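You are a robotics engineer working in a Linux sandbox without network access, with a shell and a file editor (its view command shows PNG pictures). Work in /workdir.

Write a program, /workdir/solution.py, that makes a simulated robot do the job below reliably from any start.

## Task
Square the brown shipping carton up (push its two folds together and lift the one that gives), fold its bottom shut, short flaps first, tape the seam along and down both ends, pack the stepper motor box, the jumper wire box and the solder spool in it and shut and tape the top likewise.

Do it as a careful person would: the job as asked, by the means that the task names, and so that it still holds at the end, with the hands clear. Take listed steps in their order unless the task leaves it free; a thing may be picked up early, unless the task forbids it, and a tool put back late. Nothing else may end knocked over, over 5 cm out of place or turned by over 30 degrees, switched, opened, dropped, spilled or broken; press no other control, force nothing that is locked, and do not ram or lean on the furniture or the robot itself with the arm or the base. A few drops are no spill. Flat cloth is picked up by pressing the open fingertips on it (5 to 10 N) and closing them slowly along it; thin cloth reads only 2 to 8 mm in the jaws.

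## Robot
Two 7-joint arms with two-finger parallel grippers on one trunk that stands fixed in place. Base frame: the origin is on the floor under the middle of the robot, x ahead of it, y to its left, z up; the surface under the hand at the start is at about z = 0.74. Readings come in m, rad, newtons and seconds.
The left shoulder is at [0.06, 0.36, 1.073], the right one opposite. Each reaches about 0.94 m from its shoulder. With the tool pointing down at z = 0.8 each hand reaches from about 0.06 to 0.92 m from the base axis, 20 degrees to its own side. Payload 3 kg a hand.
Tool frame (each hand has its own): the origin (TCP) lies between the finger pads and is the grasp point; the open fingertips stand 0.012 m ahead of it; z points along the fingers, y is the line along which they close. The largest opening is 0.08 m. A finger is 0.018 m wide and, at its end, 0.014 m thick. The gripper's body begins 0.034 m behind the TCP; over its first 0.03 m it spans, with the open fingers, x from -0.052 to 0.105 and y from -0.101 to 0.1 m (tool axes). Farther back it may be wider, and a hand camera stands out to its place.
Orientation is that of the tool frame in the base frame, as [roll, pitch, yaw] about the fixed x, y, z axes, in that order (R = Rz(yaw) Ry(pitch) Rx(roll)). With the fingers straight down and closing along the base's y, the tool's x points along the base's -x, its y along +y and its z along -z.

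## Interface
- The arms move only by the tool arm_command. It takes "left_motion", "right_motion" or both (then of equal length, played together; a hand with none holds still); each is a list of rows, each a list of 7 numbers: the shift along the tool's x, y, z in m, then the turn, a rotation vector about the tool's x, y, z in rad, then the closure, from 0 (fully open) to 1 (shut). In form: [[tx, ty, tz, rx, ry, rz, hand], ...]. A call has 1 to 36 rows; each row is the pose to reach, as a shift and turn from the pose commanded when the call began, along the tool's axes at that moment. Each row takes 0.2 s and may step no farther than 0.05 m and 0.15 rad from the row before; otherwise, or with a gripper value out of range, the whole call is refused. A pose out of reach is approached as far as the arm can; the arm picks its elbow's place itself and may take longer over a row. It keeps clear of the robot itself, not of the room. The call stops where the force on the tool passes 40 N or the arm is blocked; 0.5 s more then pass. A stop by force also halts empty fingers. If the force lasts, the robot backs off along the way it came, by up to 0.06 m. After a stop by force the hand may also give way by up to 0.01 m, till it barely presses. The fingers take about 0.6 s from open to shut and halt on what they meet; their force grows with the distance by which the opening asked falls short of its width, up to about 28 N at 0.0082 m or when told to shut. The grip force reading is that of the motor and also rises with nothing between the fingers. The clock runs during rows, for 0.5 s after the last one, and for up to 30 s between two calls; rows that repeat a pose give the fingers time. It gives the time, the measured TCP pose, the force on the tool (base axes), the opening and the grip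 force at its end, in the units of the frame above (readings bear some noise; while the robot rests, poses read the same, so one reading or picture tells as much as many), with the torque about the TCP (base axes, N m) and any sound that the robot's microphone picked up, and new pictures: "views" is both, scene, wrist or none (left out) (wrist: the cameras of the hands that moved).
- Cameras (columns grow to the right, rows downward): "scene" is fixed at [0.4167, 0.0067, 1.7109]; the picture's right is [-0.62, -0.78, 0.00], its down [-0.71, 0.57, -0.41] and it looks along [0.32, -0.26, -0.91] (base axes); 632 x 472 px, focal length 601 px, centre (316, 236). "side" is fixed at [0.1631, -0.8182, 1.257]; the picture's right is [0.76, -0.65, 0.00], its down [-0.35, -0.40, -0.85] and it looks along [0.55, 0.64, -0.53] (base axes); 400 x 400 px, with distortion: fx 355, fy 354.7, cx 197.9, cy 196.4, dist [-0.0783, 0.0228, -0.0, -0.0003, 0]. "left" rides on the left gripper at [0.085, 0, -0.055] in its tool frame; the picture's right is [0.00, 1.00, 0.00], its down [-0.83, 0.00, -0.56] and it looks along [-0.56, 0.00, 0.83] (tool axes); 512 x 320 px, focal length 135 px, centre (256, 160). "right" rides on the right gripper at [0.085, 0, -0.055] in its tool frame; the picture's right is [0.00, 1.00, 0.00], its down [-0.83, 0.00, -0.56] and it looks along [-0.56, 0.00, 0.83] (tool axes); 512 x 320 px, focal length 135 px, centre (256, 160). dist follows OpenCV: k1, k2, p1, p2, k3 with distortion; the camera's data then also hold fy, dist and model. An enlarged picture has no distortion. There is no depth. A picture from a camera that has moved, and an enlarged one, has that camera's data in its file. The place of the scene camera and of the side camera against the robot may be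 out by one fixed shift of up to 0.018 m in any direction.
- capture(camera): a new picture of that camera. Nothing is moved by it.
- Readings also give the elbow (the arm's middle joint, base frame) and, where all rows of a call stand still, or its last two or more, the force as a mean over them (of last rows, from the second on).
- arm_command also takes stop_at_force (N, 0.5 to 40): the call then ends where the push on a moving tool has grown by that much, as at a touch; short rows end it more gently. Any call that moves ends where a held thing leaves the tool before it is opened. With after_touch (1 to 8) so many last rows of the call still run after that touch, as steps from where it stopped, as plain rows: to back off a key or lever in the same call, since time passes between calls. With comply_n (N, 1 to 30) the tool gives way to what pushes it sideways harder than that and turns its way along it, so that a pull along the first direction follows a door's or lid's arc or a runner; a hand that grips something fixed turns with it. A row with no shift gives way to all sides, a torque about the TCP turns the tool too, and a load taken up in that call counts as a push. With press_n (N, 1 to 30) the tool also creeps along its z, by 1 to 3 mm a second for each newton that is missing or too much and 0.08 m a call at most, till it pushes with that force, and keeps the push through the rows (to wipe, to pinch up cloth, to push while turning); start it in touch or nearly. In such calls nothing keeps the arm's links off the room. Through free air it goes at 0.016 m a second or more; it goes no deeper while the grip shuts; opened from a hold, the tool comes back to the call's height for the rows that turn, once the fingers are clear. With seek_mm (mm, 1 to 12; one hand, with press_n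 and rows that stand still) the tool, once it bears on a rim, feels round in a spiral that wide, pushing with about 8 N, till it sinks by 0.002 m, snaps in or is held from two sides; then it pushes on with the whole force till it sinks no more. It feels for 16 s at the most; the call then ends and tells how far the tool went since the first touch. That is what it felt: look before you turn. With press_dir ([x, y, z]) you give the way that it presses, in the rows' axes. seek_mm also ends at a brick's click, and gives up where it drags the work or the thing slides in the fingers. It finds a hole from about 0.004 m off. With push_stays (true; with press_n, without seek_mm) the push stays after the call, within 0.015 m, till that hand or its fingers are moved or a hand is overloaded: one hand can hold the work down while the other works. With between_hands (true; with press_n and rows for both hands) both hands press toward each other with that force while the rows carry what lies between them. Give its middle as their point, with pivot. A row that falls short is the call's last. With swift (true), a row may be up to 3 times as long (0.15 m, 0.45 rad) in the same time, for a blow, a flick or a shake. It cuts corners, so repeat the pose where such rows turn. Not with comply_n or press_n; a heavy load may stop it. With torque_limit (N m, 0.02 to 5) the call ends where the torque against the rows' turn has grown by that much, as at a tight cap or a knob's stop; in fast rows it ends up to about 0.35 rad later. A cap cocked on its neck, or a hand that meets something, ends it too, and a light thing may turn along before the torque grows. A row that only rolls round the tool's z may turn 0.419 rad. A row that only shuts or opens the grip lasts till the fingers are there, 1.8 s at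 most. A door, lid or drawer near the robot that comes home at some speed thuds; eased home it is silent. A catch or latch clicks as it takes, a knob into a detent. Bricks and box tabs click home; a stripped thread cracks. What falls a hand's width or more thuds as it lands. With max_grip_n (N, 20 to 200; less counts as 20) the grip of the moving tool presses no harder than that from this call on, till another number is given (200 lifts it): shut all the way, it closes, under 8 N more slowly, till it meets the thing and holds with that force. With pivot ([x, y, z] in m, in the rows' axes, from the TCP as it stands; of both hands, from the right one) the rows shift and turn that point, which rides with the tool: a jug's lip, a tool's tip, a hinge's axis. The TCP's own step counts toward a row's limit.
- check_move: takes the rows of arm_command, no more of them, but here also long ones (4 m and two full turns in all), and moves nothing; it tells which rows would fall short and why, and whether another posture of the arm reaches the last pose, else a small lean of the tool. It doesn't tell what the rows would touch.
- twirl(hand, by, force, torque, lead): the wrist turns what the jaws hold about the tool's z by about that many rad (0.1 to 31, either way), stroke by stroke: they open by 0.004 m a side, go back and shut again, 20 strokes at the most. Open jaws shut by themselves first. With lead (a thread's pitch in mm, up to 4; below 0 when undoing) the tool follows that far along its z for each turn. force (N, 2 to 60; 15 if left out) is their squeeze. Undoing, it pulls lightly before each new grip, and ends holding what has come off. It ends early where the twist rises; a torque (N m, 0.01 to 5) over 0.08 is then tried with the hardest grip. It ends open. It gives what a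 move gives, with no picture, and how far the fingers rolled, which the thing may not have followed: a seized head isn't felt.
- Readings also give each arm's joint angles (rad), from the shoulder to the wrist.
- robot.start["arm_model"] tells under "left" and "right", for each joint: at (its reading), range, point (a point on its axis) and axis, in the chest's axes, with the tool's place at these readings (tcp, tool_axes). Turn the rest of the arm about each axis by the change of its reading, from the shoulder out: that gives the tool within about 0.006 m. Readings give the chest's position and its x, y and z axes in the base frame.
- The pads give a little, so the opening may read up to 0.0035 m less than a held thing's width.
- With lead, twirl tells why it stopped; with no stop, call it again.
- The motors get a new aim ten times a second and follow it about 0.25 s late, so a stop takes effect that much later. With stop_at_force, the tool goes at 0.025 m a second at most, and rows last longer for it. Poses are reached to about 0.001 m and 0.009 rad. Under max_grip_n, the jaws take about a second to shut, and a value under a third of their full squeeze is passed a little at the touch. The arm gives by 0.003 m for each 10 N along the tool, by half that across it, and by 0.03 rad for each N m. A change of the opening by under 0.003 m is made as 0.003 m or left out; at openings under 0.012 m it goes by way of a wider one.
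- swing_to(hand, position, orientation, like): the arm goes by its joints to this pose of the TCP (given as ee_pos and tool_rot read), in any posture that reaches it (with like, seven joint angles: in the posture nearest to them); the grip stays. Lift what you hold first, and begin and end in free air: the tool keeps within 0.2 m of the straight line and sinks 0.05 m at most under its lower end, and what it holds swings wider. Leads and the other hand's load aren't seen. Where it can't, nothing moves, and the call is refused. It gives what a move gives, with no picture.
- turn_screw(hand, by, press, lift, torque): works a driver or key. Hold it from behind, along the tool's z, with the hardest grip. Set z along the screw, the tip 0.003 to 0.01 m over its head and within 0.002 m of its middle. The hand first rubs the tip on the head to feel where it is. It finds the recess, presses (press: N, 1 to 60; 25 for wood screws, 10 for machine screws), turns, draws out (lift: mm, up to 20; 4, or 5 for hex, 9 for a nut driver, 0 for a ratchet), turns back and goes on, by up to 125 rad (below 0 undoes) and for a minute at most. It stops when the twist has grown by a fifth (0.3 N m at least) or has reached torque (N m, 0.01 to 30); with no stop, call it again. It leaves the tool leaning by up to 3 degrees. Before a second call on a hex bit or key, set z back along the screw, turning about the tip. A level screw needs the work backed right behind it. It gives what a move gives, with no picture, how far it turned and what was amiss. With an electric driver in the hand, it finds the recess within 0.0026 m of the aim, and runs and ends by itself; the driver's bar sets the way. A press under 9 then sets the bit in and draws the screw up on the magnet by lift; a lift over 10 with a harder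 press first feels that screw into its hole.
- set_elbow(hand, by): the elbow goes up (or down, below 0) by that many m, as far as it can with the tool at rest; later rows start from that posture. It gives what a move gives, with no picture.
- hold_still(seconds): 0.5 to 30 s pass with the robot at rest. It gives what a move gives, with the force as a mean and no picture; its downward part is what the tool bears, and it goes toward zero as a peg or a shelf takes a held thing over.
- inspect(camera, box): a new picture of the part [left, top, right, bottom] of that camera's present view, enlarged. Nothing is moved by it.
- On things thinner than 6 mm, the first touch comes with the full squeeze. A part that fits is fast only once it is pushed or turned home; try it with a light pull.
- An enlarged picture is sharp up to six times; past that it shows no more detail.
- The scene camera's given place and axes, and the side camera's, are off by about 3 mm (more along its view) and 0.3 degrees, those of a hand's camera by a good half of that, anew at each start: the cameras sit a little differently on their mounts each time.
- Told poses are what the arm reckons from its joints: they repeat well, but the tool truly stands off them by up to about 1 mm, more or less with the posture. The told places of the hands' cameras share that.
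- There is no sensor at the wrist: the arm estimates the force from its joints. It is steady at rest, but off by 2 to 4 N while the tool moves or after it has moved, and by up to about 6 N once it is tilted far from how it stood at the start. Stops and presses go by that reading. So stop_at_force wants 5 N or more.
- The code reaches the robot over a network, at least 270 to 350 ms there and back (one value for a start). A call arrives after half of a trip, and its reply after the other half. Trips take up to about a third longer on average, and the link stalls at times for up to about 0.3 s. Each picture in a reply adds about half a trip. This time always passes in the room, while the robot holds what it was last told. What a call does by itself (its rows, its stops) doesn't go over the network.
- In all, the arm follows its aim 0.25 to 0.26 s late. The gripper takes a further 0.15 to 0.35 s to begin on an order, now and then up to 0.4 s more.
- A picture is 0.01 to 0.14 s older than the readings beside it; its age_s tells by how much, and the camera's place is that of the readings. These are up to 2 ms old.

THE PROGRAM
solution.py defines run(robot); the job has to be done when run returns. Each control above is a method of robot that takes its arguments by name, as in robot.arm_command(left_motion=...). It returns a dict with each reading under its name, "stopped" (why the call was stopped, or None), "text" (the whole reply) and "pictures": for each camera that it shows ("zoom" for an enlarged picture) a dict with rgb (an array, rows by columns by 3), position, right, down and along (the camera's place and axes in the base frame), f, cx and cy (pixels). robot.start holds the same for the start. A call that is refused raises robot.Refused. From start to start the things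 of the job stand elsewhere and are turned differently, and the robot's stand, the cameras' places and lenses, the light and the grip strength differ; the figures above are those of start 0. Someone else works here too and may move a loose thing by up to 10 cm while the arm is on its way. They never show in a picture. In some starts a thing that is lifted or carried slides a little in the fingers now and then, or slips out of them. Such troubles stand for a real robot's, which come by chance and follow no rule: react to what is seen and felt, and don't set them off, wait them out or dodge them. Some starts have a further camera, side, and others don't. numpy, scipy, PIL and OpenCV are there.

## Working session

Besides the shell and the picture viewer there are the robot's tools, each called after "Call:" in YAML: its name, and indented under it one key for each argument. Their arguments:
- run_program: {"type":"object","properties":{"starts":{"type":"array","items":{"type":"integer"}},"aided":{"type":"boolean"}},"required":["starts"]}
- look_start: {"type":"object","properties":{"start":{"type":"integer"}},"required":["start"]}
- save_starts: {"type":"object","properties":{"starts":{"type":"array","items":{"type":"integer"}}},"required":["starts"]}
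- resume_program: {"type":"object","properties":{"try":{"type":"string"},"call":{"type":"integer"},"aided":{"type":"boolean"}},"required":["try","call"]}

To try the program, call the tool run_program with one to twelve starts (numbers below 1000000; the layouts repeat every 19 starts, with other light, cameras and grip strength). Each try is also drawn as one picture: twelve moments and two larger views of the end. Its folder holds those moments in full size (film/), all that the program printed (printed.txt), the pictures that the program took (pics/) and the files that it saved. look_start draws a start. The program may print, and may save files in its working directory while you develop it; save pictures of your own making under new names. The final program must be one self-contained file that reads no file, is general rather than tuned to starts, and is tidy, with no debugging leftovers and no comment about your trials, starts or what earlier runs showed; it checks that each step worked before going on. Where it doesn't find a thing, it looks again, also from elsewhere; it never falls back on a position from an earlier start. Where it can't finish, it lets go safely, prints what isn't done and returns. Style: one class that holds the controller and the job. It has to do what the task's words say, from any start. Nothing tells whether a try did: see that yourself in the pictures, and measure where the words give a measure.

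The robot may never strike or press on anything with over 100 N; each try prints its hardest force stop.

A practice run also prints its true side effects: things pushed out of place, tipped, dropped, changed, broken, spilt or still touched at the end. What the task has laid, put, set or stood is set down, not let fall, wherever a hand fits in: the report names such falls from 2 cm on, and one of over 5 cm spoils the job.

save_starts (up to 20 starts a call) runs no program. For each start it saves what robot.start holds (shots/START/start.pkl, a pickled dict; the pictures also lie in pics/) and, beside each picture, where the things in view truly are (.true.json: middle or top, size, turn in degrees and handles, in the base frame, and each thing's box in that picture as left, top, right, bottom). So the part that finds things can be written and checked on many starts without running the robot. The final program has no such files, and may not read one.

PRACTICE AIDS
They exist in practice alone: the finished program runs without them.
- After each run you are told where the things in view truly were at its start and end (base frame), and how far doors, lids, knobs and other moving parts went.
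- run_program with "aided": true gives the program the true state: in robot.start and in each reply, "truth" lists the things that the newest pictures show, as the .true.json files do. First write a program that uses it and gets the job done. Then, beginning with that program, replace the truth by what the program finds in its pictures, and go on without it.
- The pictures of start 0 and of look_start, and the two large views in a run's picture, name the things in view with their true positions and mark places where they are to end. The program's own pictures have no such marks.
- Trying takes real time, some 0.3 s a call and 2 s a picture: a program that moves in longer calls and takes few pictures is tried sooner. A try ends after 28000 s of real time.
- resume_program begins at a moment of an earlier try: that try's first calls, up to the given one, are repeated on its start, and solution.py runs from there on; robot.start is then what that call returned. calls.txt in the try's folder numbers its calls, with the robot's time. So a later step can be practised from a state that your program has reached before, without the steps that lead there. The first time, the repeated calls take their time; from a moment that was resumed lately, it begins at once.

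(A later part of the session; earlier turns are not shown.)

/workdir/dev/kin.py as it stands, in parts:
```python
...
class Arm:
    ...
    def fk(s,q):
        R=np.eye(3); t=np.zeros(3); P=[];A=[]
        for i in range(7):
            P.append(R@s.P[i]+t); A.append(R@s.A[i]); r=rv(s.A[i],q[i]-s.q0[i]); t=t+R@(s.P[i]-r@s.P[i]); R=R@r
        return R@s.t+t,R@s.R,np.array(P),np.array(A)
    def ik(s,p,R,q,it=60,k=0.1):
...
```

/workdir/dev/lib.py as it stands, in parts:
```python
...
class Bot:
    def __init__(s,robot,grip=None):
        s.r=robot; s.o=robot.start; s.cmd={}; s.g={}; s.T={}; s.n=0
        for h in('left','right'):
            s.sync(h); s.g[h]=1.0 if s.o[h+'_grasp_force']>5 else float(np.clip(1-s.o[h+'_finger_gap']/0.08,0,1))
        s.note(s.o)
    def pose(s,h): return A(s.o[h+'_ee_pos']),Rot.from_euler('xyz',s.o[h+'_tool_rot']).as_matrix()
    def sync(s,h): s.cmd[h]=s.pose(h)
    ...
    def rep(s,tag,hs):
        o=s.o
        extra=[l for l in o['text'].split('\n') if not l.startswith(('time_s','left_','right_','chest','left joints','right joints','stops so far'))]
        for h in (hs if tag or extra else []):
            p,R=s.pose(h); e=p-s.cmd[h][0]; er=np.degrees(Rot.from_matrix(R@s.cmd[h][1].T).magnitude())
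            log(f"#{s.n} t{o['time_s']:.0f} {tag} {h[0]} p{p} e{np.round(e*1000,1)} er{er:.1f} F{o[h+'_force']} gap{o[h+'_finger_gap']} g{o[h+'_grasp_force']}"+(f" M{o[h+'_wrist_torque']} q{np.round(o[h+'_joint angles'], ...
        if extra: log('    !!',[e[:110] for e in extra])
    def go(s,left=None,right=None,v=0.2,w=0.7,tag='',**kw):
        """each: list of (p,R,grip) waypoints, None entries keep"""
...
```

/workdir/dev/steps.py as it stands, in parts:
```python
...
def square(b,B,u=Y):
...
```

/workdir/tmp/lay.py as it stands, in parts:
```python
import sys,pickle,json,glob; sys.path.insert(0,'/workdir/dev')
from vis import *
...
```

View /workdir/tmp/g.png

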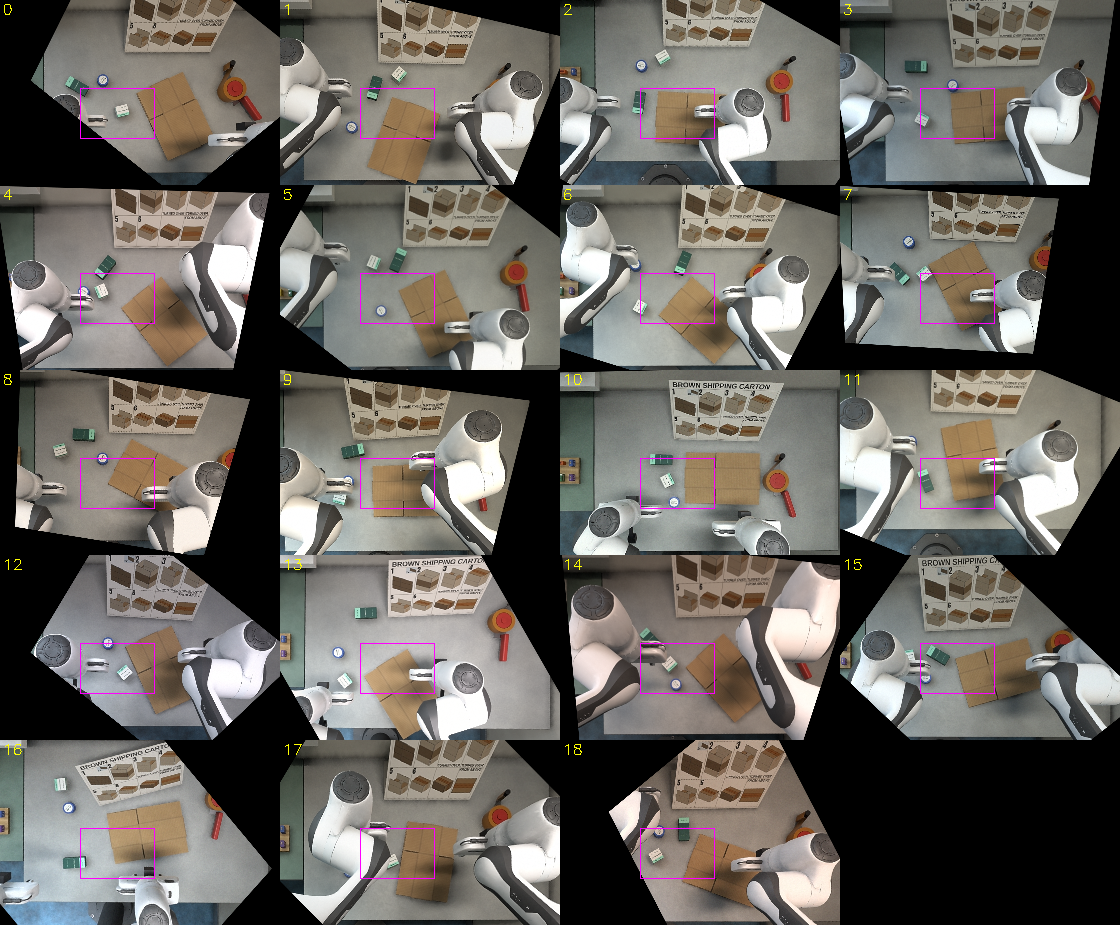

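```bash
cd /workdir; for f in e4 e5 e8 e7; do echo "## $f"; cat dev/$f.py; done; echo; tail -n +118 runs/021_start2/solution.py | head -5; diff <(sed -n '/^def run/,$p' runs/021_start2/solution.py) dev/e7.py; echo 022; sed -n '/^def run/,$p' runs/022_start2/solution.py
```

```text
## e4
def run(robot):
    b=Bot(robot)
    t=b.T['jumper wire box']; c=A(t['centre']); R=down(t['yaw']-90)
    b.go(left=[(c+Z*0.1,R,0),(c+Z*0.02,)],right=(A([.45,-.45,1.0]),down(0)))
    b.go(left=(c+Z*0.002,),v=0.04); b.grip('left',1,max_grip_n=20)
    d=A([.80,.22,c[2]+0.002])
    b.go(left=[(c+Z*0.06,),(d+Z*0.06,),(d+Z*0.01,)]); b.go(left=(d,),v=0.03); b.grip('left',0)
    b.go(left=[(d+Z*0.15,),(A([.45,.25,1.0]),down(0))])
    b.look('scene','side')
    c,a=flat_pose(b); log('flat',c,a)
    R=down(a-90)
    b.go(right=(c+Z*0.04,R,0))
    b.go(right=(c+Z*0.015,),v=0.02,tag='press')
    b.go(right=(c+Z*0.015,rot(Z,-30)@R),w=0.4,tag='turn')
    b.go(right=(c+Z*0.15,)); b.look('side','right'); log('flat',*flat_pose(b))
    c,a=flat_pose(b); R=down(a-90)
    b.go(right=(c+Z*0.04,R,0))
    b.go(right=(c+Z*0.015,),v=0.02,tag='press')
    B=A([.58,.03,TZ]); 
    b.go(right=(B-0.185*Y+Z*0.015,down(0)),v=0.08,w=0.4,tag='drag')
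    b.by('right',Z*0.15); b.look('side','right'); log('flat',*flat_pose(b))
    square(b,B)
    b.look('side','scene',tag='free')
    for k in('c left wall','c right wall','c back wall'): log(b.T[k])
## e5
def run(robot):
    b=Bot(robot)
    c=A([.5705,-.064,.8185]); Q0=rot(Z,-1)
    def hands(c,Q,out=0.0,g=0.45):
        return [(c+Q@A([0,s*(0.113+0.012+out),0.034]),Q@frame(-s*Y,-X),g) for s in(1,-1)]
    P=hands(c+Z*0.06,Q0,0.05)
    b.go(left=(A([.55,.15,1.0]),down(0)),right=(A([.55,-.27,1.0]),down(0)),tag='+')
    both(b,[P,hands(c,Q0,0.03)],tag='+')
    both(b,[hands(c,Q0,-0.004)],v=0.03,tag='in'); b.look('side')
    c2=A([.58,-.064,TZ+0.16])
    both(b,[hands(c+Z*0.07,Q0,-.004)],v=0.08,tag='lift'); b.look('side')
    both(b,[hands((c+Z*0.07)*(1-s)+c2*s,Q0@rot(Y,90*s),-.004) for s in np.linspace(0,1,19)],tag='flip+'); b.look('side')
    Q=Q0@rot(Y,90); c2[2]=TZ+0.126
    both(b,[hands(c2,Q,-.004)],v=0.03,tag='down')
    both(b,[hands(c2,Q,0.01)],v=0.03)
    both(b,[hands(c2,Q,0.05),hands(c2+Z*0.15,Q,0.08)],tag='+'); 
    b.go(left=(A([.45,.2,1.1]),down(0)),right=(A([.45,-.35,1.1]),down(0)),tag='+')
    b.look('side','scene')
    for k,t in b.T.items():
        if k.startswith('c ') and 'top' not in k: log(k,t.get('centre'),t.get('pivot'),t.get('axis'),t.get('now'),t['n'])
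## e8
def chk(o):
    if o['stopped']: raise SystemExit('stopped')
def run(robot):
    b=Bot(robot)
    c=A([.577,-.067,.9135]); Q=rot(Z,-1.5)
    def P(th,up=0,F=4):
        t=rad(th); out=[]
        for s,yaw in((1,-142),(-1,38)):
            i=-s*Y; d=i*np.sin(t)+Z*np.cos(t); n=-i*np.cos(t)+Z*np.sin(t); R=down(yaw)
            k=i*(-0.0166 if th>=90 else 0.0166*np.clip((90-th)/10-1,-1,1))-Z*0.012
            r=0.034 if th>=90 else 0.034+0.033*np.clip((90-th)/20,0,1)*0.5
            out.append((c+Q@(-i*0.1115+r*d+n*(0.0015-F/2700)-k-s*X*0.007+Z*up),Q@R,1))
        return out
    b.go(left=(A([.5,.15,1.1]),down(-70)),right=(A([.57,-.17,1.08]),))
    both(b,[P(90,0.12)],tag='+')
    chk(both(b,[P(90,0.03)],v=0.08)); b.look('side')
    chk(both(b,[P(t) for t in range(90,141,5)],v=0.04,tag='140')); b.look('side')
    chk(both(b,[P(t) for t in range(140,156,5)],v=0.03,tag='155')); b.look('side')
    chk(both(b,[P(t) for t in range(155,166,5)],v=0.03,tag='165')); b.look('side')
    both(b,[P(140),P(110),P(90,0.13)],v=0.15)
    for k in range(4): b.look('side'); b.call('hold_still',seconds=2)
    b.call('hold_still',seconds=15); b.look('side'); log(box_pose(b))
## e7
def chk(o):
    if o['stopped']: raise SystemExit('stopped')
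def run(robot):
    b=Bot(robot)
    c=A([.576,-.0655,0]); c2=A([.64,-.07,0])
    def pinch(c,a,z,g): return (c+rot(Z,a)@A([-.0765,0,z]),down(a-90),g)
    b.go(left=(A([.5,.2,1.1]),down(-60)),right=(A([.55,-.2,1.08]),)); b.go(left=(None,down(0)))
    b.go(right=[pinch(c,-2.5,1.06,0.5),pinch(c,-2.5,0.975,0.5)]); b.grip('right',1,max_grip_n=20)
    b.go(right=[pinch(c+(c2-c)*s,-2.5+92.5*s,0.976,1) for s in np.linspace(0,1,15)])
    b.grip('right',0.6); b.by('right',Z*0.08); b.look('side','right'); log(box_pose(b))
    c=box_pose(b)[0]; c[2]=0.917; Q=np.eye(3)
    def P(th,F=0,back=0): return [flap_pose(c,Q,0.0765,s,th,np.interp(th,[0,30,60,90,135],[.06,.055,.045,.04,.025]),np.interp(th,[60,90,135],[30,35,47]),F,back,0) for s in(1,-1)]
    b.go(left=(A([.6,.15,1.08]),),right=(A([.6,-.25,1.08]),))
    both(b,[P(0,0,0.04)])
    for a0,a1 in((0,15),(15,40),(40,70),(70,90),(90,100),(100,115),(115,135)):
        o=both(b,[P(t,a1/20) for t in range(a0,a1+1,5)],v=0.04,tag=str(a1)); b.look('side'); chk(o)
        if o['left_force'][2]>18: break
    b.look('scene')
    both(b,[P(t) for t in range(a1,19,-10)]+[P(20,0,0.06)],v=0.06); b.look('side','scene')

    sweep(range(114,135,2),v=0.08,tag='134')
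    b.call('hold_still',seconds=2)
    b.go(right=[(at(x,0)[1][0]+Z*0.0006*(134-x),) for x in range(134,85,-3)],v=0.08)
    b.go(right=(b.cmd['right'][0]-u*0.09+Z*0.02,RR),left=(b.cmd['left'][0]+u*0.04+Z*0.18,RL))
def flap_pose(c,Q,half,s,th,r,ph,F=0,back=0,g=0.3,along=0):
0a1,2
> def chk(o):
>     if o['stopped']: raise SystemExit('stopped')
022
def run(robot):
    b=Bot(robot)
    c=A([.636,-.065,.9185])
    b.go(left=[(b.cmd['left'][0]+A([0,.01,.04]),),(A([.6,.1,1.05]),)],right=[(b.cmd['right'][0]+A([0,-.01,.04]),),(A([.6,-.25,1.05]),)],v=0.1)
    b.look('side')
    R=rot(Y,-40)@down(0); p=c-X*0.085-R@A([.009,0,.012])
    b.go(left=(p+Z*0.08,R,0.35),right=(A([.6,-.5,1.0]),down(5),0.3),tag='+')
    chk(b.go(left=(p-Z*0.005,),v=0.04,tag='hold')); b.look('side','scene')
    G=rot(Z,5); o=A([.601,-.5992,.769])-G@A([-.126,-.022,0]); p=o+G@GP
    b.go(right=(p+Z*0.05,)); b.go(right=(p,),v=0.05); b.grip('right',1,max_grip_n=200)
    b.by('right',Z*0.25)
    T=-X; w=c+X*0.125
    b.go(right=gun(w+A([.03,-.2,.05]),T,0),tag='+')
    b.go(right=[gun(w+A([.03,0,.05]),T,0),gun(w+A([.02,0,-.055]),T,0)],tag='+')
    b.look('side'); b.zoom('side',w,0.25)
    b.go(right=gun(w+A([-.01,0,-.055]),T,0),v=0.01,stop_at_force=5,tag='wall'); log('roller',b.pose('right')[0]-gun(0*Z,T,0)[0]-w)
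    b.zoom('side',w,0.2); b.look('side')
```

```bash
mkdir -p /workdir/src; cd /workdir/src; cat > 0_head.py <<'E'
"""Square up a flat shipping carton, tape its bottom, pack three things in it and tape its top."""
import cv2
import numpy as np
from scipy.optimize import least_squares
from scipy.spatial.transform import Rotation

X, Y, Z = np.eye(3)
TABLE = 0.74
SIDES = {'left': 1, 'right': -1}

# The carton, measured between the middles of its walls (m).
LENGTH, WIDTH, HEIGHT, FLAP, CARD = 0.223, 0.153, 0.101, 0.075, 0.003
FLAT_LENGTH, FLAT_WIDTH = 0.37, 0.25
RIM_BOTTOM_UP, RIM_UPRIGHT = TABLE + 0.177, TABLE + 0.1065      # height of the long flaps' creases

# The tape gun lying on its side: origin in the handle's middle, x towards the roller.
GUN_GRIP = np.array([0.051, 0.0, 0.0])
GUN_ROLL = np.array([0.125, 0.029, 0.0])
GUN_ROLLER = np.array([0.233, -0.029, 0.0])
GUN_HEIGHT, ROLLER_RADIUS, TAPE_TAIL = 0.029, 0.012, 0.052

# The things to pack: size across the jaws, along them and upwards.
JUMPER, SPOOL, STEPPER = 'jumper wire box', 'solder spool', 'stepper motor box'
SIZES = {JUMPER: (0.048, 0.105, 0.030), SPOOL: (0.054, 0.054, 0.030), STEPPER: (0.050, 0.056, 0.048)}

# The hand, and where both arms work well together.
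TIP, FINGER_WIDTH, FINGER_THICKNESS, OPENING = 0.012, 0.018, 0.014, 0.08
STIFFNESS = 2700.0                                              # N per m that the arm gives
FLAT_PLACE = np.array([0.56, -0.11, TABLE])
STATION = np.array([0.59, -0.04, TABLE])
HOME = {'left': np.array([0.45, 0.25, 1.08]), 'right': np.array([0.45, -0.33, 1.08])}
POSTURE = {'left': [-0.1, -0.3, -0.1, 2.3, 0.0, 1.1, 0.0], 'right': [0.0, -0.3, 0.05, 2.3, 0.0, 1.1, 0.0]}


def unit(vector):
    return np.asarray(vector, float) / np.linalg.norm(vector)


def rot(axis, degrees):
    return Rotation.from_rotvec(unit(axis) * np.radians(degrees)).as_matrix()


def sin(degrees):
    return np.sin(np.radians(degrees))


def cos(degrees):
    return np.cos(np.radians(degrees))


def wrap(degrees, period=360.0):
    """The same angle, within half a period of zero."""
    return (degrees + period / 2) % period - period / 2


def frame(z, x):
    """The tool's axes with the fingers along z and the camera towards x."""
    z = unit(z)
    x = unit(x - z * np.dot(x, z))
    return np.column_stack([x, np.cross(z, x), z])


def down(yaw, lean=0.0):
    """Fingers down; at yaw 0 the camera is on the robot's side. A lean raises the camera."""
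    return rot(Z, yaw) @ frame(-Z, -X) @ rot(Y, lean)


def touching(point, normal, axes, closure):
    """Where the TCP is when the foremost fingertip corner touches a face at this point."""
    half = OPENING * (1 - closure) / 2 + FINGER_THICKNESS
    x, y = -(axes.T @ normal)[:2]
    corner = [FINGER_WIDTH / 2 * np.clip(x / 0.1, -1, 1), half * np.clip(y / 0.1, -1, 1), TIP]
    return point - axes @ corner
E
cat > 1_control.py <<'E'


class CartonPacker:
    """Controller and job. A waypoint is (position, axes, closure); None or nothing keeps a part."""

    def __init__(self, robot):
        self.robot = robot
        self.reading = robot.start
        self.aim = {hand: self.pose(hand) for hand in SIDES}
        self.closure = {hand: 1 - self.gap(hand) / OPENING for hand in SIDES}
        self.heard = ''

    # ------------------------------------------------------------------ controller

    def call(self, control, **arguments):
        reply = getattr(self.robot, control)(**arguments)
        if 'left_ee_pos' in reply:
            self.reading = reply
        self.heard += ''.join(line for line in reply['text'].split('\n') if line.startswith('heard'))
        return reply

    def pose(self, hand):
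        angles = self.reading[hand + '_tool_rot']
        return np.array(self.reading[hand + '_ee_pos']), Rotation.from_euler('xyz', angles).as_matrix()

    def gap(self, hand):
        return self.reading[hand + '_finger_gap']

    def force(self, hand):
        return np.array(self.reading[hand + '_force'])

    def rows(self, paths, speed, turn):
        """Cuts the hands' paths into rows of equal timing."""
        now = {hand: (*self.aim[hand], self.closure[hand]) for hand in paths}
        rows = {hand: [] for hand in paths}
        for index in range(max(map(len, paths.values()))):
            steps, goals = 1, {}
            for hand, path in paths.items():
                given = (*path[min(index, len(path) - 1)], None, None)
                goal = tuple(old if new is None else new for old, new in zip(now[hand], given))
                twist = Rotation.from_matrix(now[hand][1].T @ goal[1]).as_rotvec()
                length = np.linalg.norm(goal[0] - now[hand][0]) / min(0.2 * speed, 0.049)
                steps = max(steps, int(np.ceil(max(length, np.linalg.norm(twist) / min(0.2 * turn, 0.148)) - 0.001)))
                goals[hand] = goal, twist
            for hand, (goal, twist) in goals.items():
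                position, axes, _ = now[hand]
                for part in np.arange(1, steps + 1) / steps:
                    turned = axes @ Rotation.from_rotvec(twist * part).as_matrix()
                    rows[hand].append((position + (goal[0] - position) * part, turned, goal[2]))
                now[hand] = goal
        return rows

    def move(self, left=None, right=None, speed=0.24, turn=0.74, may_stop=False, **options):
        """Moves through waypoints. Tells whether it got there; a stop raises unless may_stop."""
        paths = {hand: path if isinstance(path, list) else [path]
                 for hand, path in (('left', left), ('right', right)) if path is not None}
        rows = self.rows(paths, speed, turn)
        for first in range(0, max(map(len, rows.values())), 36):
            motions = {}
            for hand in paths:
                origin, base = self.aim[hand]
                motions[hand + '_motion'] = [
                    np.r_[base.T @ (position - origin), Rotation.from_matrix(base.T @ axes).as_rotvec(),
                          np.clip(closure, 0, 1)].tolist() for position, axes, closure in rows[hand][first:first + 36]]
            reply = self.call('arm_command', **motions, **options)
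            trouble = reply['stopped'] or ('out of reach' in reply['text'] and 'a pose is out of reach')
            for hand in paths:
                position, axes, self.closure[hand] = rows[hand][first:first + 36][-1]
                self.aim[hand] = self.pose(hand) if trouble else (position, axes)
            if trouble and may_stop:
                return False
            if trouble:
                raise RuntimeError(f'a move was cut short ({trouble})')
        return True

    def move_both(self, pairs, **options):
        return self.move([pair[0] for pair in pairs], [pair[1] for pair in pairs], **options)

    def move_hand(self, hand, path, **options):
        return self.move(**{hand: path}, **options)

    def shifted(self, hand, shift):
        return (self.aim[hand][0] + shift,)

    def grip(self, hand, closure, **options):
        self.move_hand(hand, [(None, None, closure)] * 2, **options)

    def swing(self, hand, position, axes, like):
        angles = Rotation.from_matrix(axes).as_euler('xyz')
        reply = self.call('swing_to', hand=hand, position=position.tolist(), orientation=angles.tolist(), like=like)
        self.aim[hand] = self.pose(hand) if reply['stopped'] else (position, axes)
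        if reply['stopped']:
            raise RuntimeError(f'a swing was cut short ({reply["stopped"]})')

    def go_home(self, *hands):
        """Takes hands that are in free air back beside the work, in the arms' usual posture."""
        hands = hands or tuple(SIDES)
        paths = {}
        for hand in hands:
            yaw = self.yaw(hand)
            paths[hand] = [((self.aim[hand][0] + HOME[hand]) / 2 * (X + Y) + max(self.aim[hand][0][2], 1.05) * Z,
                            down(yaw / 2)), (HOME[hand], down(0))]
        self.move(**paths)
        for hand in hands:
            self.swing(hand, HOME[hand], down(0), POSTURE[hand])

    def yaw(self, hand):
        closing = self.aim[hand][1] @ Y
        return np.degrees(np.arctan2(-closing[0], closing[1]))
E
cat > 3_steps.py <<'E'

    # ------------------------------------------------------------------ the flat carton

    def drag_flat(self, centre, goal):
        """Slides the flat carton to the goal under the right hand's open fingertips."""
        press = centre + Z * 0.0165
        self.move(right=[(press + Z * 0.15, down(0), 0), (press + Z * 0.025,)])
        self.move(right=(press,), speed=0.04)
        end = goal + Z * 0.0165
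        self.move(right=[(np.array([press[0], (press[1] + end[1]) / 2, press[2]]),), (end,)], speed=0.12)
        self.move(right=(end + Z * 0.12,))

    def turn_flat(self, centre, angle):
        """Turns the flat carton and slides it to its place under both hands' fingertips."""
        turn = np.clip(wrap(90 - angle), -80, 80)

        def hands(part, height):
            middle = centre + (FLAT_PLACE - centre) * part + Z * height
            line = turn * (part - 0.5)
            return [(middle + rot(Z, line) @ Y * side * 0.1, down(line - side * 90), 0.7) for side in SIDES.values()]

        self.move_both([hands(0, 0.15), hands(0, 0.04)])
        self.move_both([hands(0, 0.0175)], speed=0.04)
        self.move_both([hands(part, 0.0175) for part in np.linspace(0, 1, 2 + int(abs(turn) / 7))], speed=0.1)
        self.move_both([hands(1, 0.15)])

    def square_up(self, centre, angle):
        """Pushes the two folds together, lifts the right one and bends the creases past square."""
        u = rot(Z, angle) @ X
        across = np.cross(Z, u)
        fixed = centre + u * FLAT_LENGTH / 2
        crease = fixed - u * 0.22
        upright = frame(-Z, u), frame(-Z, -u)

        def beside(clear, height):
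            return [(centre + side * u * (FLAT_LENGTH / 2 + clear) + Z * height, axes, 0.3)
                    for side, axes in zip(SIDES.values(), upright)]

        def hands(wall, push=0.0):
            give = u * push / 2400
            tilt = rot(across, np.interp(wall, [20, 45], [0, 22]))
            room = max(0, 0.019 - 0.068 * cos(wall) / sin(wall)) + max(0, wall - 112) * 0.0012
            stop = fixed + u * (0.018 + room) - give + Z * 0.003 + tilt @ (Z * TIP - u * FINGER_WIDTH / 2)
            lean = rot(across, np.interp(wall, [55, 105], [0, 35]))
            fold = crease - u * (0.15 * cos(wall) + CARD * sin(wall)) + give + Z * (CARD + WIDTH * sin(wall))
            depth = np.interp(wall, [30, 80], [0.005, 0.017])
            return (stop, tilt @ upright[0]), (fold + lean @ (Z * (TIP - depth) - u * FINGER_WIDTH / 2), lean @ upright[1])

        self.move_both([beside(0.025, 0.15), beside(0.025, 0.04)])
        self.move_both([beside(0.025, 0.015), beside(0.007, 0.015)], speed=0.05)
        self.move_both([hands(2, 28)], speed=0.02)
        self.move_both([hands(wall, 28) for wall in range(3, 12)], speed=0.04)
        self.move_both([hands(wall, max(2, 28 * (12 / wall) ** 1.6)) for wall in range(12, 61, 2)], speed=0.05)
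        self.move_both([hands(wall) for wall in (*range(63, 114, 3), *range(114, 135, 2))], speed=0.08)
        self.call('hold_still', seconds=2)
        self.move(right=[(hands(wall)[1][0] + Z * 0.0006 * (134 - wall),) for wall in range(134, 85, -4)], speed=0.1)
        self.move(left=self.shifted('left', u * 0.04 + Z * 0.2) + (upright[0],),
                  right=self.shifted('right', Z * 0.04 - u * 0.09) + (upright[1],))

    # ------------------------------------------------------------------ turning the carton

    def roll_over(self, centre, yaw, half, hold, goal, swing, lean):
        """Takes the carton between both hands and rolls it a quarter turn away from the robot.

        half is half its size between the hands, hold the point pressed as seen from its centre,
        goal where that centre is set down and swing the height that it needs on the way.
        """
        def hands(middle, turn, roll, clear):
            axes = rot(Z, turn) @ rot(Y, roll)
            poses = []
            for side in SIDES.values():
                tool = frame(-side * Y * cos(lean) + X * sin(lean), -X)
                tcp = touching(hold + side * Y * (half + clear), side * Y, tool, 0.55)
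                poses.append((middle + axes @ tcp, axes @ tool, 0.55))
            return poses

        high = [np.r_[point[:2], TABLE + swing] for point in (centre, goal)]
        self.move_both([hands(centre + Z * 0.1, yaw, 0, 0.06), hands(centre, yaw, 0, 0.025)])
        self.move_both([hands(centre, yaw, 0, -0.004)], speed=0.04)
        self.move_both([hands(high[0], yaw, 0, -0.004)], speed=0.1)
        self.move_both([hands(high[0] + (high[1] - high[0]) * part, yaw * (1 - part), 90 * part, -0.004)
                        for part in np.linspace(0, 1, 14)[1:]] + [hands(goal + Z * 0.012, 0, 90, -0.004)], speed=0.15)
        self.move_both([hands(goal, 0, 90, -0.004), hands(goal, 0, 90, 0.006)], speed=0.03)
        self.move_both([hands(goal, 0, 90, 0.04), hands(goal + Z * 0.1, 0, 90, 0.07)])

    def swivel(self, centre, yaw, rim):
        """Pinches the nearer long flap and slides the carton round to the station."""
        def pinch(part, height, closure):
            turn = yaw + (180 - yaw) * part
            middle = centre + (STATION - centre) * part
            return middle + rot(Z, turn) @ Y * WIDTH / 2 + Z * (rim - TABLE + height), down(turn - 180), closure

        self.move(right=[pinch(0, 0.14, 0.4), pinch(0, 0.058, 0.4)])
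        self.grip('right', 1, max_grip_n=20)
        self.move(right=[pinch(part, 0.059, 1) for part in np.linspace(0, 1, 14)])
        self.grip('right', 0.6)
        self.move(right=pinch(1, 0.14, 0.6))

    # ------------------------------------------------------------------ flaps

    def fold_short_flaps(self, centre, yaw, rim):
        """Pushes both short flaps in, and far enough down that they stay level when let go."""
        axes = rot(Z, yaw)

        def hands(inward, height):
            poses = []
            for end in (self.FAR, -self.FAR):
                point = np.array([end * (LENGTH / 2 - inward), -end * self.MIR * 0.007, rim - TABLE - CARD + height + TIP])
                poses.append((centre + axes @ point, down(yaw + (-128 if end > 0 else 52) * self.MIR), 1))
            return poses

        self.move_both([hands(-0.04, 0.11), hands(-0.04, 0.05)])
        self.move_both([hands(-0.02, 0.05), hands(0.01, 0.045), hands(0.036, 0.035), hands(0.039, 0)], speed=0.06)
        self.move_both([hands(0.039, -0.022), hands(0.034, -0.031), hands(0.028, -0.035)], speed=0.03)
        self.move_both([hands(0.039, -0.02), hands(0.036, 0.02), hands(0.02, 0.12)], speed=0.15)

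    def on_long_flaps(self, centre, yaw, rim, angle, reach, tool, face, push=0.0, closure=0.0):
        """Both hands on the outer (face 1) or inner (face -1) faces of the long flaps."""
        axes = rot(Z, yaw)
        poses = []
        for side in SIDES.values():
            along = Z * cos(angle) - side * Y * sin(angle)
            normal = face * (side * Y * cos(angle) + Z * sin(angle))
            point = side * Y * WIDTH / 2 + Z * (rim - TABLE) + along * reach + normal * (CARD / 2 - push / STIFFNESS)
            poses.append((centre + axes @ touching(point, normal, tool(side), closure), axes @ tool(side), closure))
        return poses

    def spread_long_flaps(self, centre, yaw, rim):
        """Bends both long flaps outwards, so that a hand fits into the carton."""
        def hands(angle, reach=0.06, push=0.0):
            return self.on_long_flaps(centre, yaw, rim, angle, reach, lambda side: down(-side * 90, -20), -1, push)

        self.move_both([hands(7, 0.14), hands(13, 0.058)])
        self.move_both([hands(angle, 0.056, 5) for angle in range(0, -111, -10)], speed=0.08)
        self.move_both([hands(-70), hands(-35), hands(-25, 0.14)], speed=0.15)

    def fold_long_flaps(self, centre, yaw, rim, first):
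        """Pushes both long flaps from the angle first until they lie shut."""
        def hands(angle, push=0.0):
            pitch = np.interp(angle, [60, 90], [60, 55])
            reach = np.interp(angle, [0, 30, 60, 90], [0.06, 0.055, 0.045, 0.04])
            return self.on_long_flaps(centre, yaw, rim, angle, reach, lambda side: down(side * 90, pitch), 1, push)

        self.move_both([[(p + Z * 0.1, axes, closure) for p, axes, closure in hands(first, -130)], hands(first, -70)])
        self.move_both([hands(angle, 3) for angle in range(first, 31, 10)], speed=0.07)
        self.move_both([hands(angle, 8) for angle in range(40, 91, 10)], speed=0.06)
        self.move_both([hands(90, -130), [(p + Z * 0.1,) for p, _, _ in hands(10, -130)]], speed=0.15)

    def hold_flaps_shut(self, centre, yaw, rim):
        """The left hand presses both long flaps shut at the carton's near end."""
        axes = down(yaw, -40)
        tcp = touching(centre + rot(Z, yaw) @ X * -0.085 + Z * (rim - TABLE + CARD / 2), Z, axes, 0)
        self.move(left=[(tcp + Z * 0.1, axes, 0), (tcp + Z * 0.045,)])
        self.move(left=[(tcp + Z * 0.03, None, 0.2), (tcp - Z * 0.005, None, 0.3)], speed=0.04)

    # ------------------------------------------------------------------ tape

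    def take_gun(self, handle, yaw):
        grip = handle + rot(Z, yaw) @ GUN_GRIP
        self.move(right=[(grip + Z * 0.15, down(yaw), 0.2), (grip + Z * 0.03,)])
        self.move(right=(grip,), speed=0.06)
        self.grip('right', 1, max_grip_n=200)
        self.move(right=(grip + Z * 0.2,))

    def put_gun_back(self, handle, yaw):
        grip = handle + rot(Z, yaw) @ GUN_GRIP
        self.move(right=[(grip + Z * 0.2, down(yaw)), (grip + Z * 0.015,)])
        self.move(right=(grip,), speed=0.03)
        self.grip('right', 0.3)
        self.move(right=(grip + Z * 0.15,))

    def run_tape(self, centre, yaw, rim):
        """Rolls tape up the far wall, along the seam and down the near wall, and cuts it there."""
        axes = rot(Z, yaw)
        top = centre + Z * (rim - TABLE + CARD / 2)
        end, radius = (LENGTH + CARD) / 2, ROLLER_RADIUS

        def gun(along, height, tilt, aside=0.0):
            held = axes @ np.column_stack([-Z, X, -Y]) @ rot(Z, tilt)
            return top + axes @ np.array([along, aside, height]) + held @ (GUN_GRIP - GUN_ROLLER), held @ down(0)

        self.move(right=[gun(0, 0.05, 0, -0.25), gun(end + 0.03, 0.03, 0), gun(end + 0.025, -TAPE_TAIL, 0)])
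        self.move(right=[gun(end + 0.002, -TAPE_TAIL, 0), gun(end + 0.002, -0.005, 0)], speed=0.03)
        self.move(right=[gun(end + 0.004 * cos(arc), 0.007 * sin(arc), arc / 3) for arc in range(15, 91, 15)]
                  + [gun(end - 0.04, 0.007, 30)], speed=0.05, turn=0.5)
        steady = axes @ down(-90, -35)
        edge = touching(top + axes @ np.array([0.02, WIDTH / 2 - 0.015, 0]), Z, steady, 0)
        self.move(left=[self.shifted('left', Z * 0.04 - X * 0.02), (top + np.array([-0.12, 0.16, 0.08]),),
                        (edge + Y * 0.06 + Z * 0.05, steady, 0), (edge + Z * 0.012,)])
        self.move(left=(edge - Z * 0.006,), speed=0.03)
        self.move(right=[gun(0.06 - end, 0.007, 30), gun(-end, 0.008, 40)], speed=0.07)
        self.move(right=[gun(-end - (radius - 0.002) * sin(arc), 0.009 * cos(arc), 40 + arc / 5)
                         for arc in range(15, 91, 15)]
                  + [gun(-end - radius + 0.007, -0.008, 58), gun(-end - radius + 0.007, -TAPE_TAIL, 58)], speed=0.03, turn=0.4)
        self.move(right=gun(-end - radius + 0.004, -TAPE_TAIL, 36), turn=0.3)
        self.move(right=[gun(-end - 0.04, -TAPE_TAIL, 36), gun(-end - 0.04, 0.03, 30), gun(0, 0.05, 0, -0.25)],
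                  left=[(edge + Z * 0.02,), (edge + Y * 0.06 + Z * 0.1,)])

    # ------------------------------------------------------------------ the things to pack

    def take_item(self, name, place, yaw, lean, offset=0.0):
        """Grips a thing by its top, offset towards the camera's side, and lifts it."""
        axes = down(yaw, lean)
        height = SIZES[name][2]
        tcp = place + down(yaw) @ X * offset + Z * (height - 0.002)
        self.move(left=[(tcp + Z * 0.12, axes, 0), (tcp + Z * 0.03,)])
        self.move(left=(tcp,), speed=0.06)
        self.grip('left', 1, max_grip_n=20)
        self.move(left=(tcp + Z * 0.07,))

    def lower_into(self, name, centre, yaw, across, floor, lean):
        axes = down(yaw + 90, lean)
        tcp = centre + rot(Z, yaw) @ Y * across + Z * (floor + SIZES[name][2] - 0.002)
        above = np.r_[tcp[:2], TABLE + 0.24]
        self.move(left=[(np.r_[self.aim['left'][0][:2], above[2]],), (above, axes), (tcp + Z * 0.06,)])
        self.move(left=(tcp,), speed=0.025, stop_at_force=7, may_stop=True)
        self.grip('left', 0.1)
        self.move(left=(above,), speed=0.15)

    FAR, MIR = 1, 1
E
cat > ../dev/fake.py <<'E'
"""kinematic stand-in for offline reach / clearance checks"""
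import sys; sys.path.insert(0,'/workdir/dev')
import numpy as np, glob
from scipy.spatial.transform import Rotation as Rot
from kin import Arm
ARM={h:Arm(h) for h in('left','right')}
np.set_printoptions(precision=2,suppress=True,linewidth=200)
def spheres(h,q):
    t,R,P,A=ARM[h].fk(q); S=[]
    for a in np.linspace(0,1,5): S.append((P[3]*(1-a)+P[5]*a,0.062))
    S.append((P[5]+A[5]*0.05,0.055)); S.append((P[5]-A[5]*0.05,0.055))
    for z in(-.25,-.21,-.16,-.12): S.append((t+R@[0,0,z],0.048))
    for y in(-.075,-.04,0,.04,.075): S.append((t+R@[0,y,-.062],0.028))
    S.append((t+R@[.085,0,-.055],0.022)); S.append((t+R@[-.04,0,-.06],0.015))
    return np.array([s[0] for s in S]),np.array([s[1] for s in S])
class Fake:
    class Refused(Exception): pass
    def __init__(s,ns):
        s.q={};s.aim={}
        for h in ARM:
            s.aim[h]=(ns['HOME'][h],ns['down'](0)); s.q[h]=ARM[h].ik(*s.aim[h],ns['POSTURE'][h])[0]
        s.start=s.reply(); s.reset(); s.time=0
    def reset(s): s.m={h:[9,None,None] for h in ARM}; s.d=9; s.low={h:(9,None) for h in ARM}; s.t0=getattr(s,'time',0)
    def report(s,tag):
        print(f"{tag:10s} t{s.time-s.t0:3.0f} gap{s.d:.3f}",*[f"| {h[0]} m{s.m[h][0]:.2f} j{s.m[h][1]} low{s.low[h][0]:.3f}"+(f" q{s.m[h][2]}" if s.m[h][0]<0.3 else '') for h in ARM if s.m[h][0]<9]); s.reset()
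    def reply(s):
        o={'text':'','stopped':None}
        for h in ARM: o.update({h+'_ee_pos':s.aim[h][0],h+'_tool_rot':Rot.from_matrix(s.aim[h][1]).as_euler('xyz'),h+'_finger_gap':.05,h+'_force':[0,0,0],h+'_joint angles':s.q[h]})
        return o
    def goto(s,h,p,R,q=None):
        a=ARM[h]; q,e,m=a.ik(p,R,s.q[h] if q is None else q,it=10 if q is None else 60,k=0.05); s.q[h]=q
        m=m if e<2e-3 else -e
        if m<s.m[h][0]: s.m[h]=[m,1+int(np.argmin(np.minimum(q-a.lim[:,0],a.lim[:,1]-q))),q]
        C,r=spheres(h,q); z=(C[:11,2]-r[:11]); s.low[h]=min(s.low[h],(z.min(),0))
    def arm_command(s,left_motion=None,right_motion=None,**k):
        M={h:m for h,m in(('left',left_motion),('right',right_motion)) if m}
        n=len(next(iter(M.values()))); s.time+=n*.2+.85
        for i in range(n):
            for h,m in M.items():
                p,R=s.aim[h]; P=(p+R@m[i][:3],R@Rot.from_rotvec(m[i][3:6]).as_matrix()); s.goto(h,*P)
                if i==n-1: s.aim[h]=P
            (a,ra),(b,rb)=spheres('left',s.q['left']),spheres('right',s.q['right'])
            s.d=min(s.d,(np.linalg.norm(a[:,None]-b,axis=2)-ra[:,None]-rb).min())
        return s.reply()
    def swing_to(s,hand,position,orientation,like=None):
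        s.aim[hand]=(np.array(position),Rot.from_euler('xyz',orientation).as_matrix()); s.goto(hand,*s.aim[hand],like); s.time+=1.5; return s.reply()
    def hold_still(s,seconds): s.time+=seconds; return s.reply()
def load():
    ns={}; exec(''.join(open(f).read() for f in sorted(glob.glob('/workdir/src/[0-9]_*.py'))),ns); return ns
E
cat > ../tmp/f1.py <<'E'
import sys; sys.path.insert(0,'/workdir/dev')
from fake import *
ns=load(); globals().update({k:v for k,v in ns.items() if k[0]!='_'})
print(ARM['left'].lim.T)
r=Fake(ns); b=CartonPacker(r); print(r.q)
def do(tag,f,*a,home=True):
    f(*a)
    if home: b.go_home()
    r.report(tag)
S=STATION
do('turn+',b.turn_flat,FLAT_PLACE,0); do('turn-',b.turn_flat,FLAT_PLACE,180)
do('square',b.square_up,FLAT_PLACE,90)
do('flip1',b.roll_over,np.array([.56,-.02,.8185]),0,.113,Z*.042,S+Z*.126,.165,0)
do('swivel',b.swivel,S,90,RIM_BOTTOM_UP)
for b.FAR in(1,-1):
  for b.MIR in(1,-1): do(f'short{b.FAR}{b.MIR}',b.fold_short_flaps,S,0,RIM_BOTTOM_UP)
for rim,first in((RIM_BOTTOM_UP,0),(RIM_UPRIGHT,-50)):
    do('long',b.fold_long_flaps,S,0,rim,first)
    do('hold',b.hold_flaps_shut,S,0,rim,home=False)
    H=np.array([.6,-.6,.769]); do('gun',b.take_gun,H,2,home=False); do('tape',b.run_tape,S,0,rim,home=False); do('back',b.put_gun_back,H,2)
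do('flip2a',b.roll_over,S+Z*.126,0,.078,Z*0,S+Z*.113,.182,15,home=False)
do('flip2b',b.roll_over,S+Z*.113,0,.078,Z*0.01-X*.03,S+Z*.0535,.14,15)
do('spread',b.spread_long_flaps,S,0,RIM_UPRIGHT)
do('item',b.take_item,JUMPER,np.array([.8,.2,.74]),0,25,home=False); do('in',b.lower_into,JUMPER,S,0,-.02,.005,25)
print(r.time)
E
python3 ../tmp/f1.py
```

```text
[[-2.86 -1.73 -2.86  0.1  -2.86 -0.58 -3.65]
 [ 2.86  1.73  2.86  3.04  2.86  3.12  2.08]]
{'left': array([ 0.09, -0.45,  0.17,  2.5 ,  0.08,  1.09,  0.2 ]), 'right': array([ 0.  , -0.49,  0.07,  2.54,  0.04,  1.09,  0.05])}
turn+      t 18 gap0.054 | l m0.54 j4 low0.829 | r m0.45 j4 low0.829
turn-      t 18 gap0.036 | l m0.54 j4 low0.829 | r m0.50 j4 low0.829
square     t 35 gap0.094 | l m0.54 j4 low0.821 | r m0.49 j4 low0.827
flip1      t 22 gap0.308 | l m0.52 j4 low0.812 | r m0.50 j4 low0.812
swivel     t 16 gap0.094 | l m0.54 j4 low1.152 | r m-0.05 j7 low1.047 q[ 0.22  0.15  0.4   2.16 -0.08  0.85  2.08]
short11    t 19 gap-0.057 | l m-0.01 j4 low0.963 q[ 0.48  1.13  0.25  0.38 -0.23  1.64 -1.66] | r m0.50 j4 low0.963
short1-1   t 19 gap-0.065 | l m-0.15 j7 low0.963 q[ 0.82  1.22 -1.21  0.52  1.09  1.7   2.08] | r m0.44 j7 low0.963
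short-11   t 19 gap-0.092 | l m0.28 j7 low0.963 q[ 0.13  0.14  0.68  2.19 -0.12  0.84  1.8 ] | r m-0.07 j7 low0.963 q[ 1.03  1.06 -1.22  1.05  0.96  1.55  2.08]
short-1-1  t 19 gap-0.058 | l m0.54 j4 low0.963 | r m0.50 j4 low0.963
long       t 17 gap0.031 | l m0.54 j4 low0.951 | r m0.50 j4 low0.951
hold       t  5 gap0.097 | l m0.10 j7 low0.972 q[ 0.04  0.35  0.77  2.21 -1.5   0.67  1.97]
gun        t  8 gap0.171 | r m0.53 j4 low0.841
tape       t 34 gap0.043 | l m-0.01 j4 low0.978 q[-1.13  0.35  1.43  2.48 -1.27  0.05  0.72] | r m0.12 j4 low0.940 q[ 0.12 -0.34  0.35  2.91  2.01  1.43 -0.47]
back       t 15 gap0.374 | l m0.54 j4 low1.092 | r m0.50 j4 low0.841
long       t 18 gap0.031 | l m0.54 j4 low0.874 | r m0.50 j4 low0.874
hold       t  5 gap0.137 | l m-0.02 j7 low0.902 q[-0.01  0.58  0.83  2.17 -1.76  0.8   2.08]
gun        t  8 gap0.213 | r m0.53 j4 low0.841
tape       t 34 gap0.043 | l m-0.02 j7 low0.907 q[-0.46 -0.05  0.94  2.58 -1.73  0.27  2.08] | r m0.17 j4 low0.869 q[-0.13 -0.05  0.57  2.87  2.    1.46 -0.71]
back       t 15 gap0.374 | l m0.54 j4 low1.031 | r m0.50 j4 low0.841
flip2a     t 14 gap0.194 | l m0.51 j4 low0.818 | r m0.49 j4 low0.818
flip2b     t 21 gap0.194 | l m0.54 j4 low0.801 | r m0.50 j4 low0.801
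spread     t 15 gap0.043 | l m0.54 j4 low0.903 | r m0.50 j4 low0.903
item       t  7 gap0.371 | l m-0.05 j2 low0.834 q[ 0.15  1.31  0.09  0.67 -0.01  1.57  0.2 ]
in         t 18 gap0.158 | l m-0.06 j4 low0.834 q[ 0.15  1.03  0.1   0.67 -0.    1.85  0.23] | r m0.50 j4 low1.152
420.1999999999999<string>:89: UserWarning: Gimbal lock detected. Setting third angle to zero since it is not possible to uniquely determine all angles.
```

```bash
cd /workdir/src; python3 - <<'E'
import re
s=open('3_steps.py').read()
s=s.replace("def roll_over(self, centre, yaw, half, hold, goal, swing, lean):","def roll_over(self, centre, yaw, half, hold, goal, last_yaw, swing, lean):")
s=s.replace("yaw * (1 - part), 90 * part","yaw + (last_yaw - yaw) * part, 90 * part")
s=s.replace("hands(goal + Z * 0.012, 0, 90","hands(goal + Z * 0.012, last_yaw, 90").replace("hands(goal, 0, 90","hands(goal, last_yaw, 90").replace("hands(goal + Z * 0.1, 0, 90","hands(goal + Z * 0.1, last_yaw, 90")
s=s.replace("""            turn = yaw + (180 - yaw) * part
            middle = centre + (STATION - centre) * part
            return middle + rot(Z, turn) @ Y * WIDTH / 2 + Z * (rim - TABLE + height), down(turn - 180), closure
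""","""            turn = yaw + (STATION_YAW - yaw) * part
            middle = centre + (STATION - centre) * part
            return middle - rot(Z, turn) @ Y * WIDTH / 2 + Z * (rim - TABLE + height), down(turn), closure
""").replace("Pinches the nearer long flap","Pinches a long flap")
s=s.replace("""            for end in (self.FAR, -self.FAR):
                point = np.array([end * (LENGTH / 2 - inward), -end * self.MIR * 0.007, rim - TABLE - CARD + height + TIP])
                poses.append((centre + axes @ point, down(yaw + (-128 if end > 0 else 52) * self.MIR), 1))
""","""            for side, turn in ((1, -128), (-1, 52)):
                tool = down(yaw + turn, -self.LEAN)
                tips = np.array([side * (LENGTH / 2 - inward), -side * 0.012, rim - TABLE - CARD + height])
                poses.append((centre + axes @ tips - tool @ Z * TIP, tool, 1))
""").replace("FAR, MIR = 1, 1","LEAN = 8")
s=s.replace("""self.shifted('left', Z * 0.04 - X * 0.02), (top + np.array([-0.12, 0.16, 0.08]),),
                        (edge + Y * 0.06 + Z * 0.05, steady, 0)""","""self.shifted('left', Z * 0.04 - axes @ X * 0.02), (top + axes @ np.array([-0.1, 0.14, 0.08]),),
                        (edge + axes @ Y * 0.06 + Z * 0.05, steady, 0)""").replace("(edge + Y * 0.06 + Z * 0.1,)","(edge + axes @ Y * 0.06 + Z * 0.1,)")
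open('3_steps.py','w').write(s)
s=open('0_head.py').read()
s=s.replace("STATION = np.array([0.59, -0.04, TABLE])","STATION, STATION_YAW = np.array([0.58, -0.04, TABLE]), 25.0")
s=s.replace("POSTURE = {'left': [-0.1, -0.3, -0.1, 2.3, 0.0, 1.1, 0.0], 'right': [0.0, -0.3, 0.05, 2.3, 0.0, 1.1, 0.0]}","POSTURE = {'left': [-0.1, -0.45, -0.1, 2.5, 0.0, 1.1, -0.2], 'right': [0.0, -0.5, 0.05, 2.5, 0.0, 1.1, 0.05]}")
open('0_head.py','w').write(s)
s=open('../dev/fake.py').read()
s=s.replace("S.append((P[5]+A[5]*0.05,0.055)); S.append((P[5]-A[5]*0.05,0.055))","S.append((P[5]+A[5]*0.075*SG,0.055)); S.append((P[5]+A[5]*0.04*SG,0.055))")
s=s.replace("def spheres","SG=np.sign(ARM['right'].fk([0,0,0,2,0,1,0])[3][5][1])\ndef spheres")
s=s.replace("s.low[h]=min(s.low[h],(z.min(),0))","s.low[h]=min(s.low[h],(z.min(),0)); s.leaf=min(s.leaf,((0.80+0.5*(np.minimum(C[:,2],1.005)-0.74)-C[:,0])*0.89-r+np.maximum(0,C[:,2]-1.03)).min())")
s=s.replace("s.d=9;","s.d=9; s.leaf=9;").replace("gap{s.d:.3f}","gap{s.d:.3f} leaf{s.leaf:.3f}").replace("import numpy as np, glob","import numpy as np, glob, warnings; warnings.simplefilter('ignore')")
open('../dev/fake.py','w').write(s)
E
cat > ../tmp/f1.py <<'E'
import sys; sys.path.insert(0,'/workdir/dev')
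from fake import *
ns=load(); globals().update({k:v for k,v in ns.items() if k[0]!='_'})
for x,y,a in eval(sys.argv[1]):
  print('---',x,y,a); S=ns['STATION']=np.array([x,y,.74]); ns['STATION_YAW']=a
  r=Fake(ns); b=CartonPacker(r)
  def do(tag,f,*a,home=True):
    f(*a)
    if home: b.go_home()
    r.report(tag)
  do('swivel',b.swivel,S,90,RIM_BOTTOM_UP)
  for b.LEAN in(0,10): do(f'short{b.LEAN}',b.fold_short_flaps,S,a,RIM_BOTTOM_UP)
  for rim,first in((RIM_BOTTOM_UP,0),(RIM_UPRIGHT,-50)):
    do('long',b.fold_long_flaps,S,a,rim,first)
    do('hold',b.hold_flaps_shut,S,a,rim,home=False)
    H=np.array([.6,-.6,.769]); b.take_gun(H,2); r.reset(); do('tape',b.run_tape,S,a,rim,home=False); b.put_gun_back(H,2); b.go_home(); r.reset()
  do('flip2a',b.roll_over,S+Z*.126,a,.078,Z*0,S+Z*.113,a,.182,15,home=False)
  do('flip2b',b.roll_over,S+Z*.113,a,.078,Z*0.01-X*.03,S+Z*.0535,a,.14,15)
  do('spread',b.spread_long_flaps,S,a,RIM_UPRIGHT)
  b.take_item(JUMPER,np.array([.7,.2,.74]),90,25);r.reset(); do('in',b.lower_into,JUMPER,S,a,-.02,.005,25)
E
python3 ../tmp/f1.py "[(.58,-.04,25),(.56,-.08,30)]"
```

```text
--- 0.58 -0.04 25
swivel     t 16 gap0.140 leaf0.158 | l m0.54 j4 low1.152 | r m0.50 j4 low1.047
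short0     t 18 gap0.013 leaf0.102 | l m0.54 j4 low0.963 | r m0.49 j4 low0.963
short10    t 18 gap0.035 leaf0.098 | l m0.54 j4 low0.961 | r m0.46 j4 low0.961
long       t 18 gap0.031 leaf0.160 | l m0.54 j4 low0.951 | r m0.50 j4 low0.951
hold       t  5 gap0.028 leaf0.347 | l m-0.01 j7 low0.972 q[ 0.56  0.41  0.39  1.99 -1.12  0.96  2.08]
tape       t 34 gap0.042 leaf0.055 | l m0.02 j7 low0.978 q[ 0.6   0.32  0.39  2.   -1.03  1.    2.06] | r m0.38 j4 low0.940
long       t 19 gap0.031 leaf0.097 | l m0.48 j4 low0.874 | r m0.50 j4 low0.874
hold       t  5 gap0.066 leaf0.316 | l m-0.03 j7 low0.902 q[ 0.39  0.49  0.58  1.98 -1.23  1.02  2.08]
tape       t 34 gap0.043 leaf0.025 | l m-0.03 j7 low0.907 q[ 1.44  0.05 -0.6   2.48 -1.1   0.73  2.08] | r m0.40 j4 low0.869
flip2a     t 14 gap0.194 leaf0.084 | l m0.20 j5 low0.818 q[ 0.29  0.5   0.14  2.42  2.67  1.35 -1.53] | r m0.53 j4 low0.818
flip2b     t 21 gap0.194 leaf0.063 | l m0.24 j5 low0.801 q[-0.35  0.1   0.73  2.71  2.62  1.23 -1.46] | r m0.50 j4 low0.801
spread     t 16 gap0.043 leaf0.119 | l m0.54 j4 low0.903 | r m0.50 j4 low0.903
in         t 17 gap0.169 leaf0.084 | l m-0.02 j7 low0.834 q[ 1.09  0.37 -0.46  1.96  0.71  0.54  2.08] | r m0.50 j4 low1.152
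--- 0.56 -0.08 30
swivel     t 16 gap0.164 leaf0.176 | l m0.54 j4 low1.152 | r m0.50 j4 low1.047
short0     t 18 gap0.016 leaf0.123 | l m0.54 j4 low0.963 | r m0.43 j4 low0.963
short10    t 18 gap0.035 leaf0.121 | l m0.54 j4 low0.961 | r m0.36 j4 low0.961
long       t 18 gap0.031 leaf0.169 | l m0.50 j5 low0.951 | r m0.50 j4 low0.951
hold       t  5 gap-0.018 leaf0.355 | l m-0.02 j7 low0.972 q[ 0.42  0.5   0.69  1.81 -1.1   1.25  2.08]
tape       t 34 gap-0.064 leaf-0.019 | l m-0.01 j7 low0.978 q[ 1.06 -0.01 -0.04  2.34 -0.87  1.    2.08] | r m-1.13 j2 low0.823 q[1.86 1.73 0.05 0.1  1.46 1.5  2.08]
long       t 19 gap0.031 leaf0.103 | l m0.38 j5 low0.874 | r m0.50 j4 low0.874
hold       t  5 gap0.029 leaf0.323 | l m-0.03 j7 low0.902 q[ 0.67  0.55  0.38  1.83 -1.07  1.09  2.08]
tape       t 34 gap0.042 leaf0.032 | l m-0.02 j7 low0.907 q[ 1.92  0.21 -0.94  2.37 -0.8   0.78  2.08] | r m-0.00 j4 low0.869 q[-0.34  1.15  0.26  0.5   0.58  2.34  0.73]
flip2a     t 14 gap0.194 leaf0.076 | l m-0.01 j5 low0.818 q[ 0.5   0.33  0.05  2.59  2.86  1.36 -1.54] | r m0.53 j4 low0.818
flip2b     t 22 gap0.194 leaf0.055 | l m-0.01 j5 low0.801 q[-0.74  0.15  1.31  2.71  2.86  1.08 -1.34] | r m0.50 j4 low0.801
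spread     t 17 gap0.043 leaf0.129 | l m0.54 j4 low0.903 | r m0.50 j4 low0.903
in         t 17 gap0.127 leaf0.084 | l m-0.04 j7 low0.834 q[ 1.48  0.51 -0.82  1.91  0.91  0.6   2.08] | r m0.50 j4 low1.152
```

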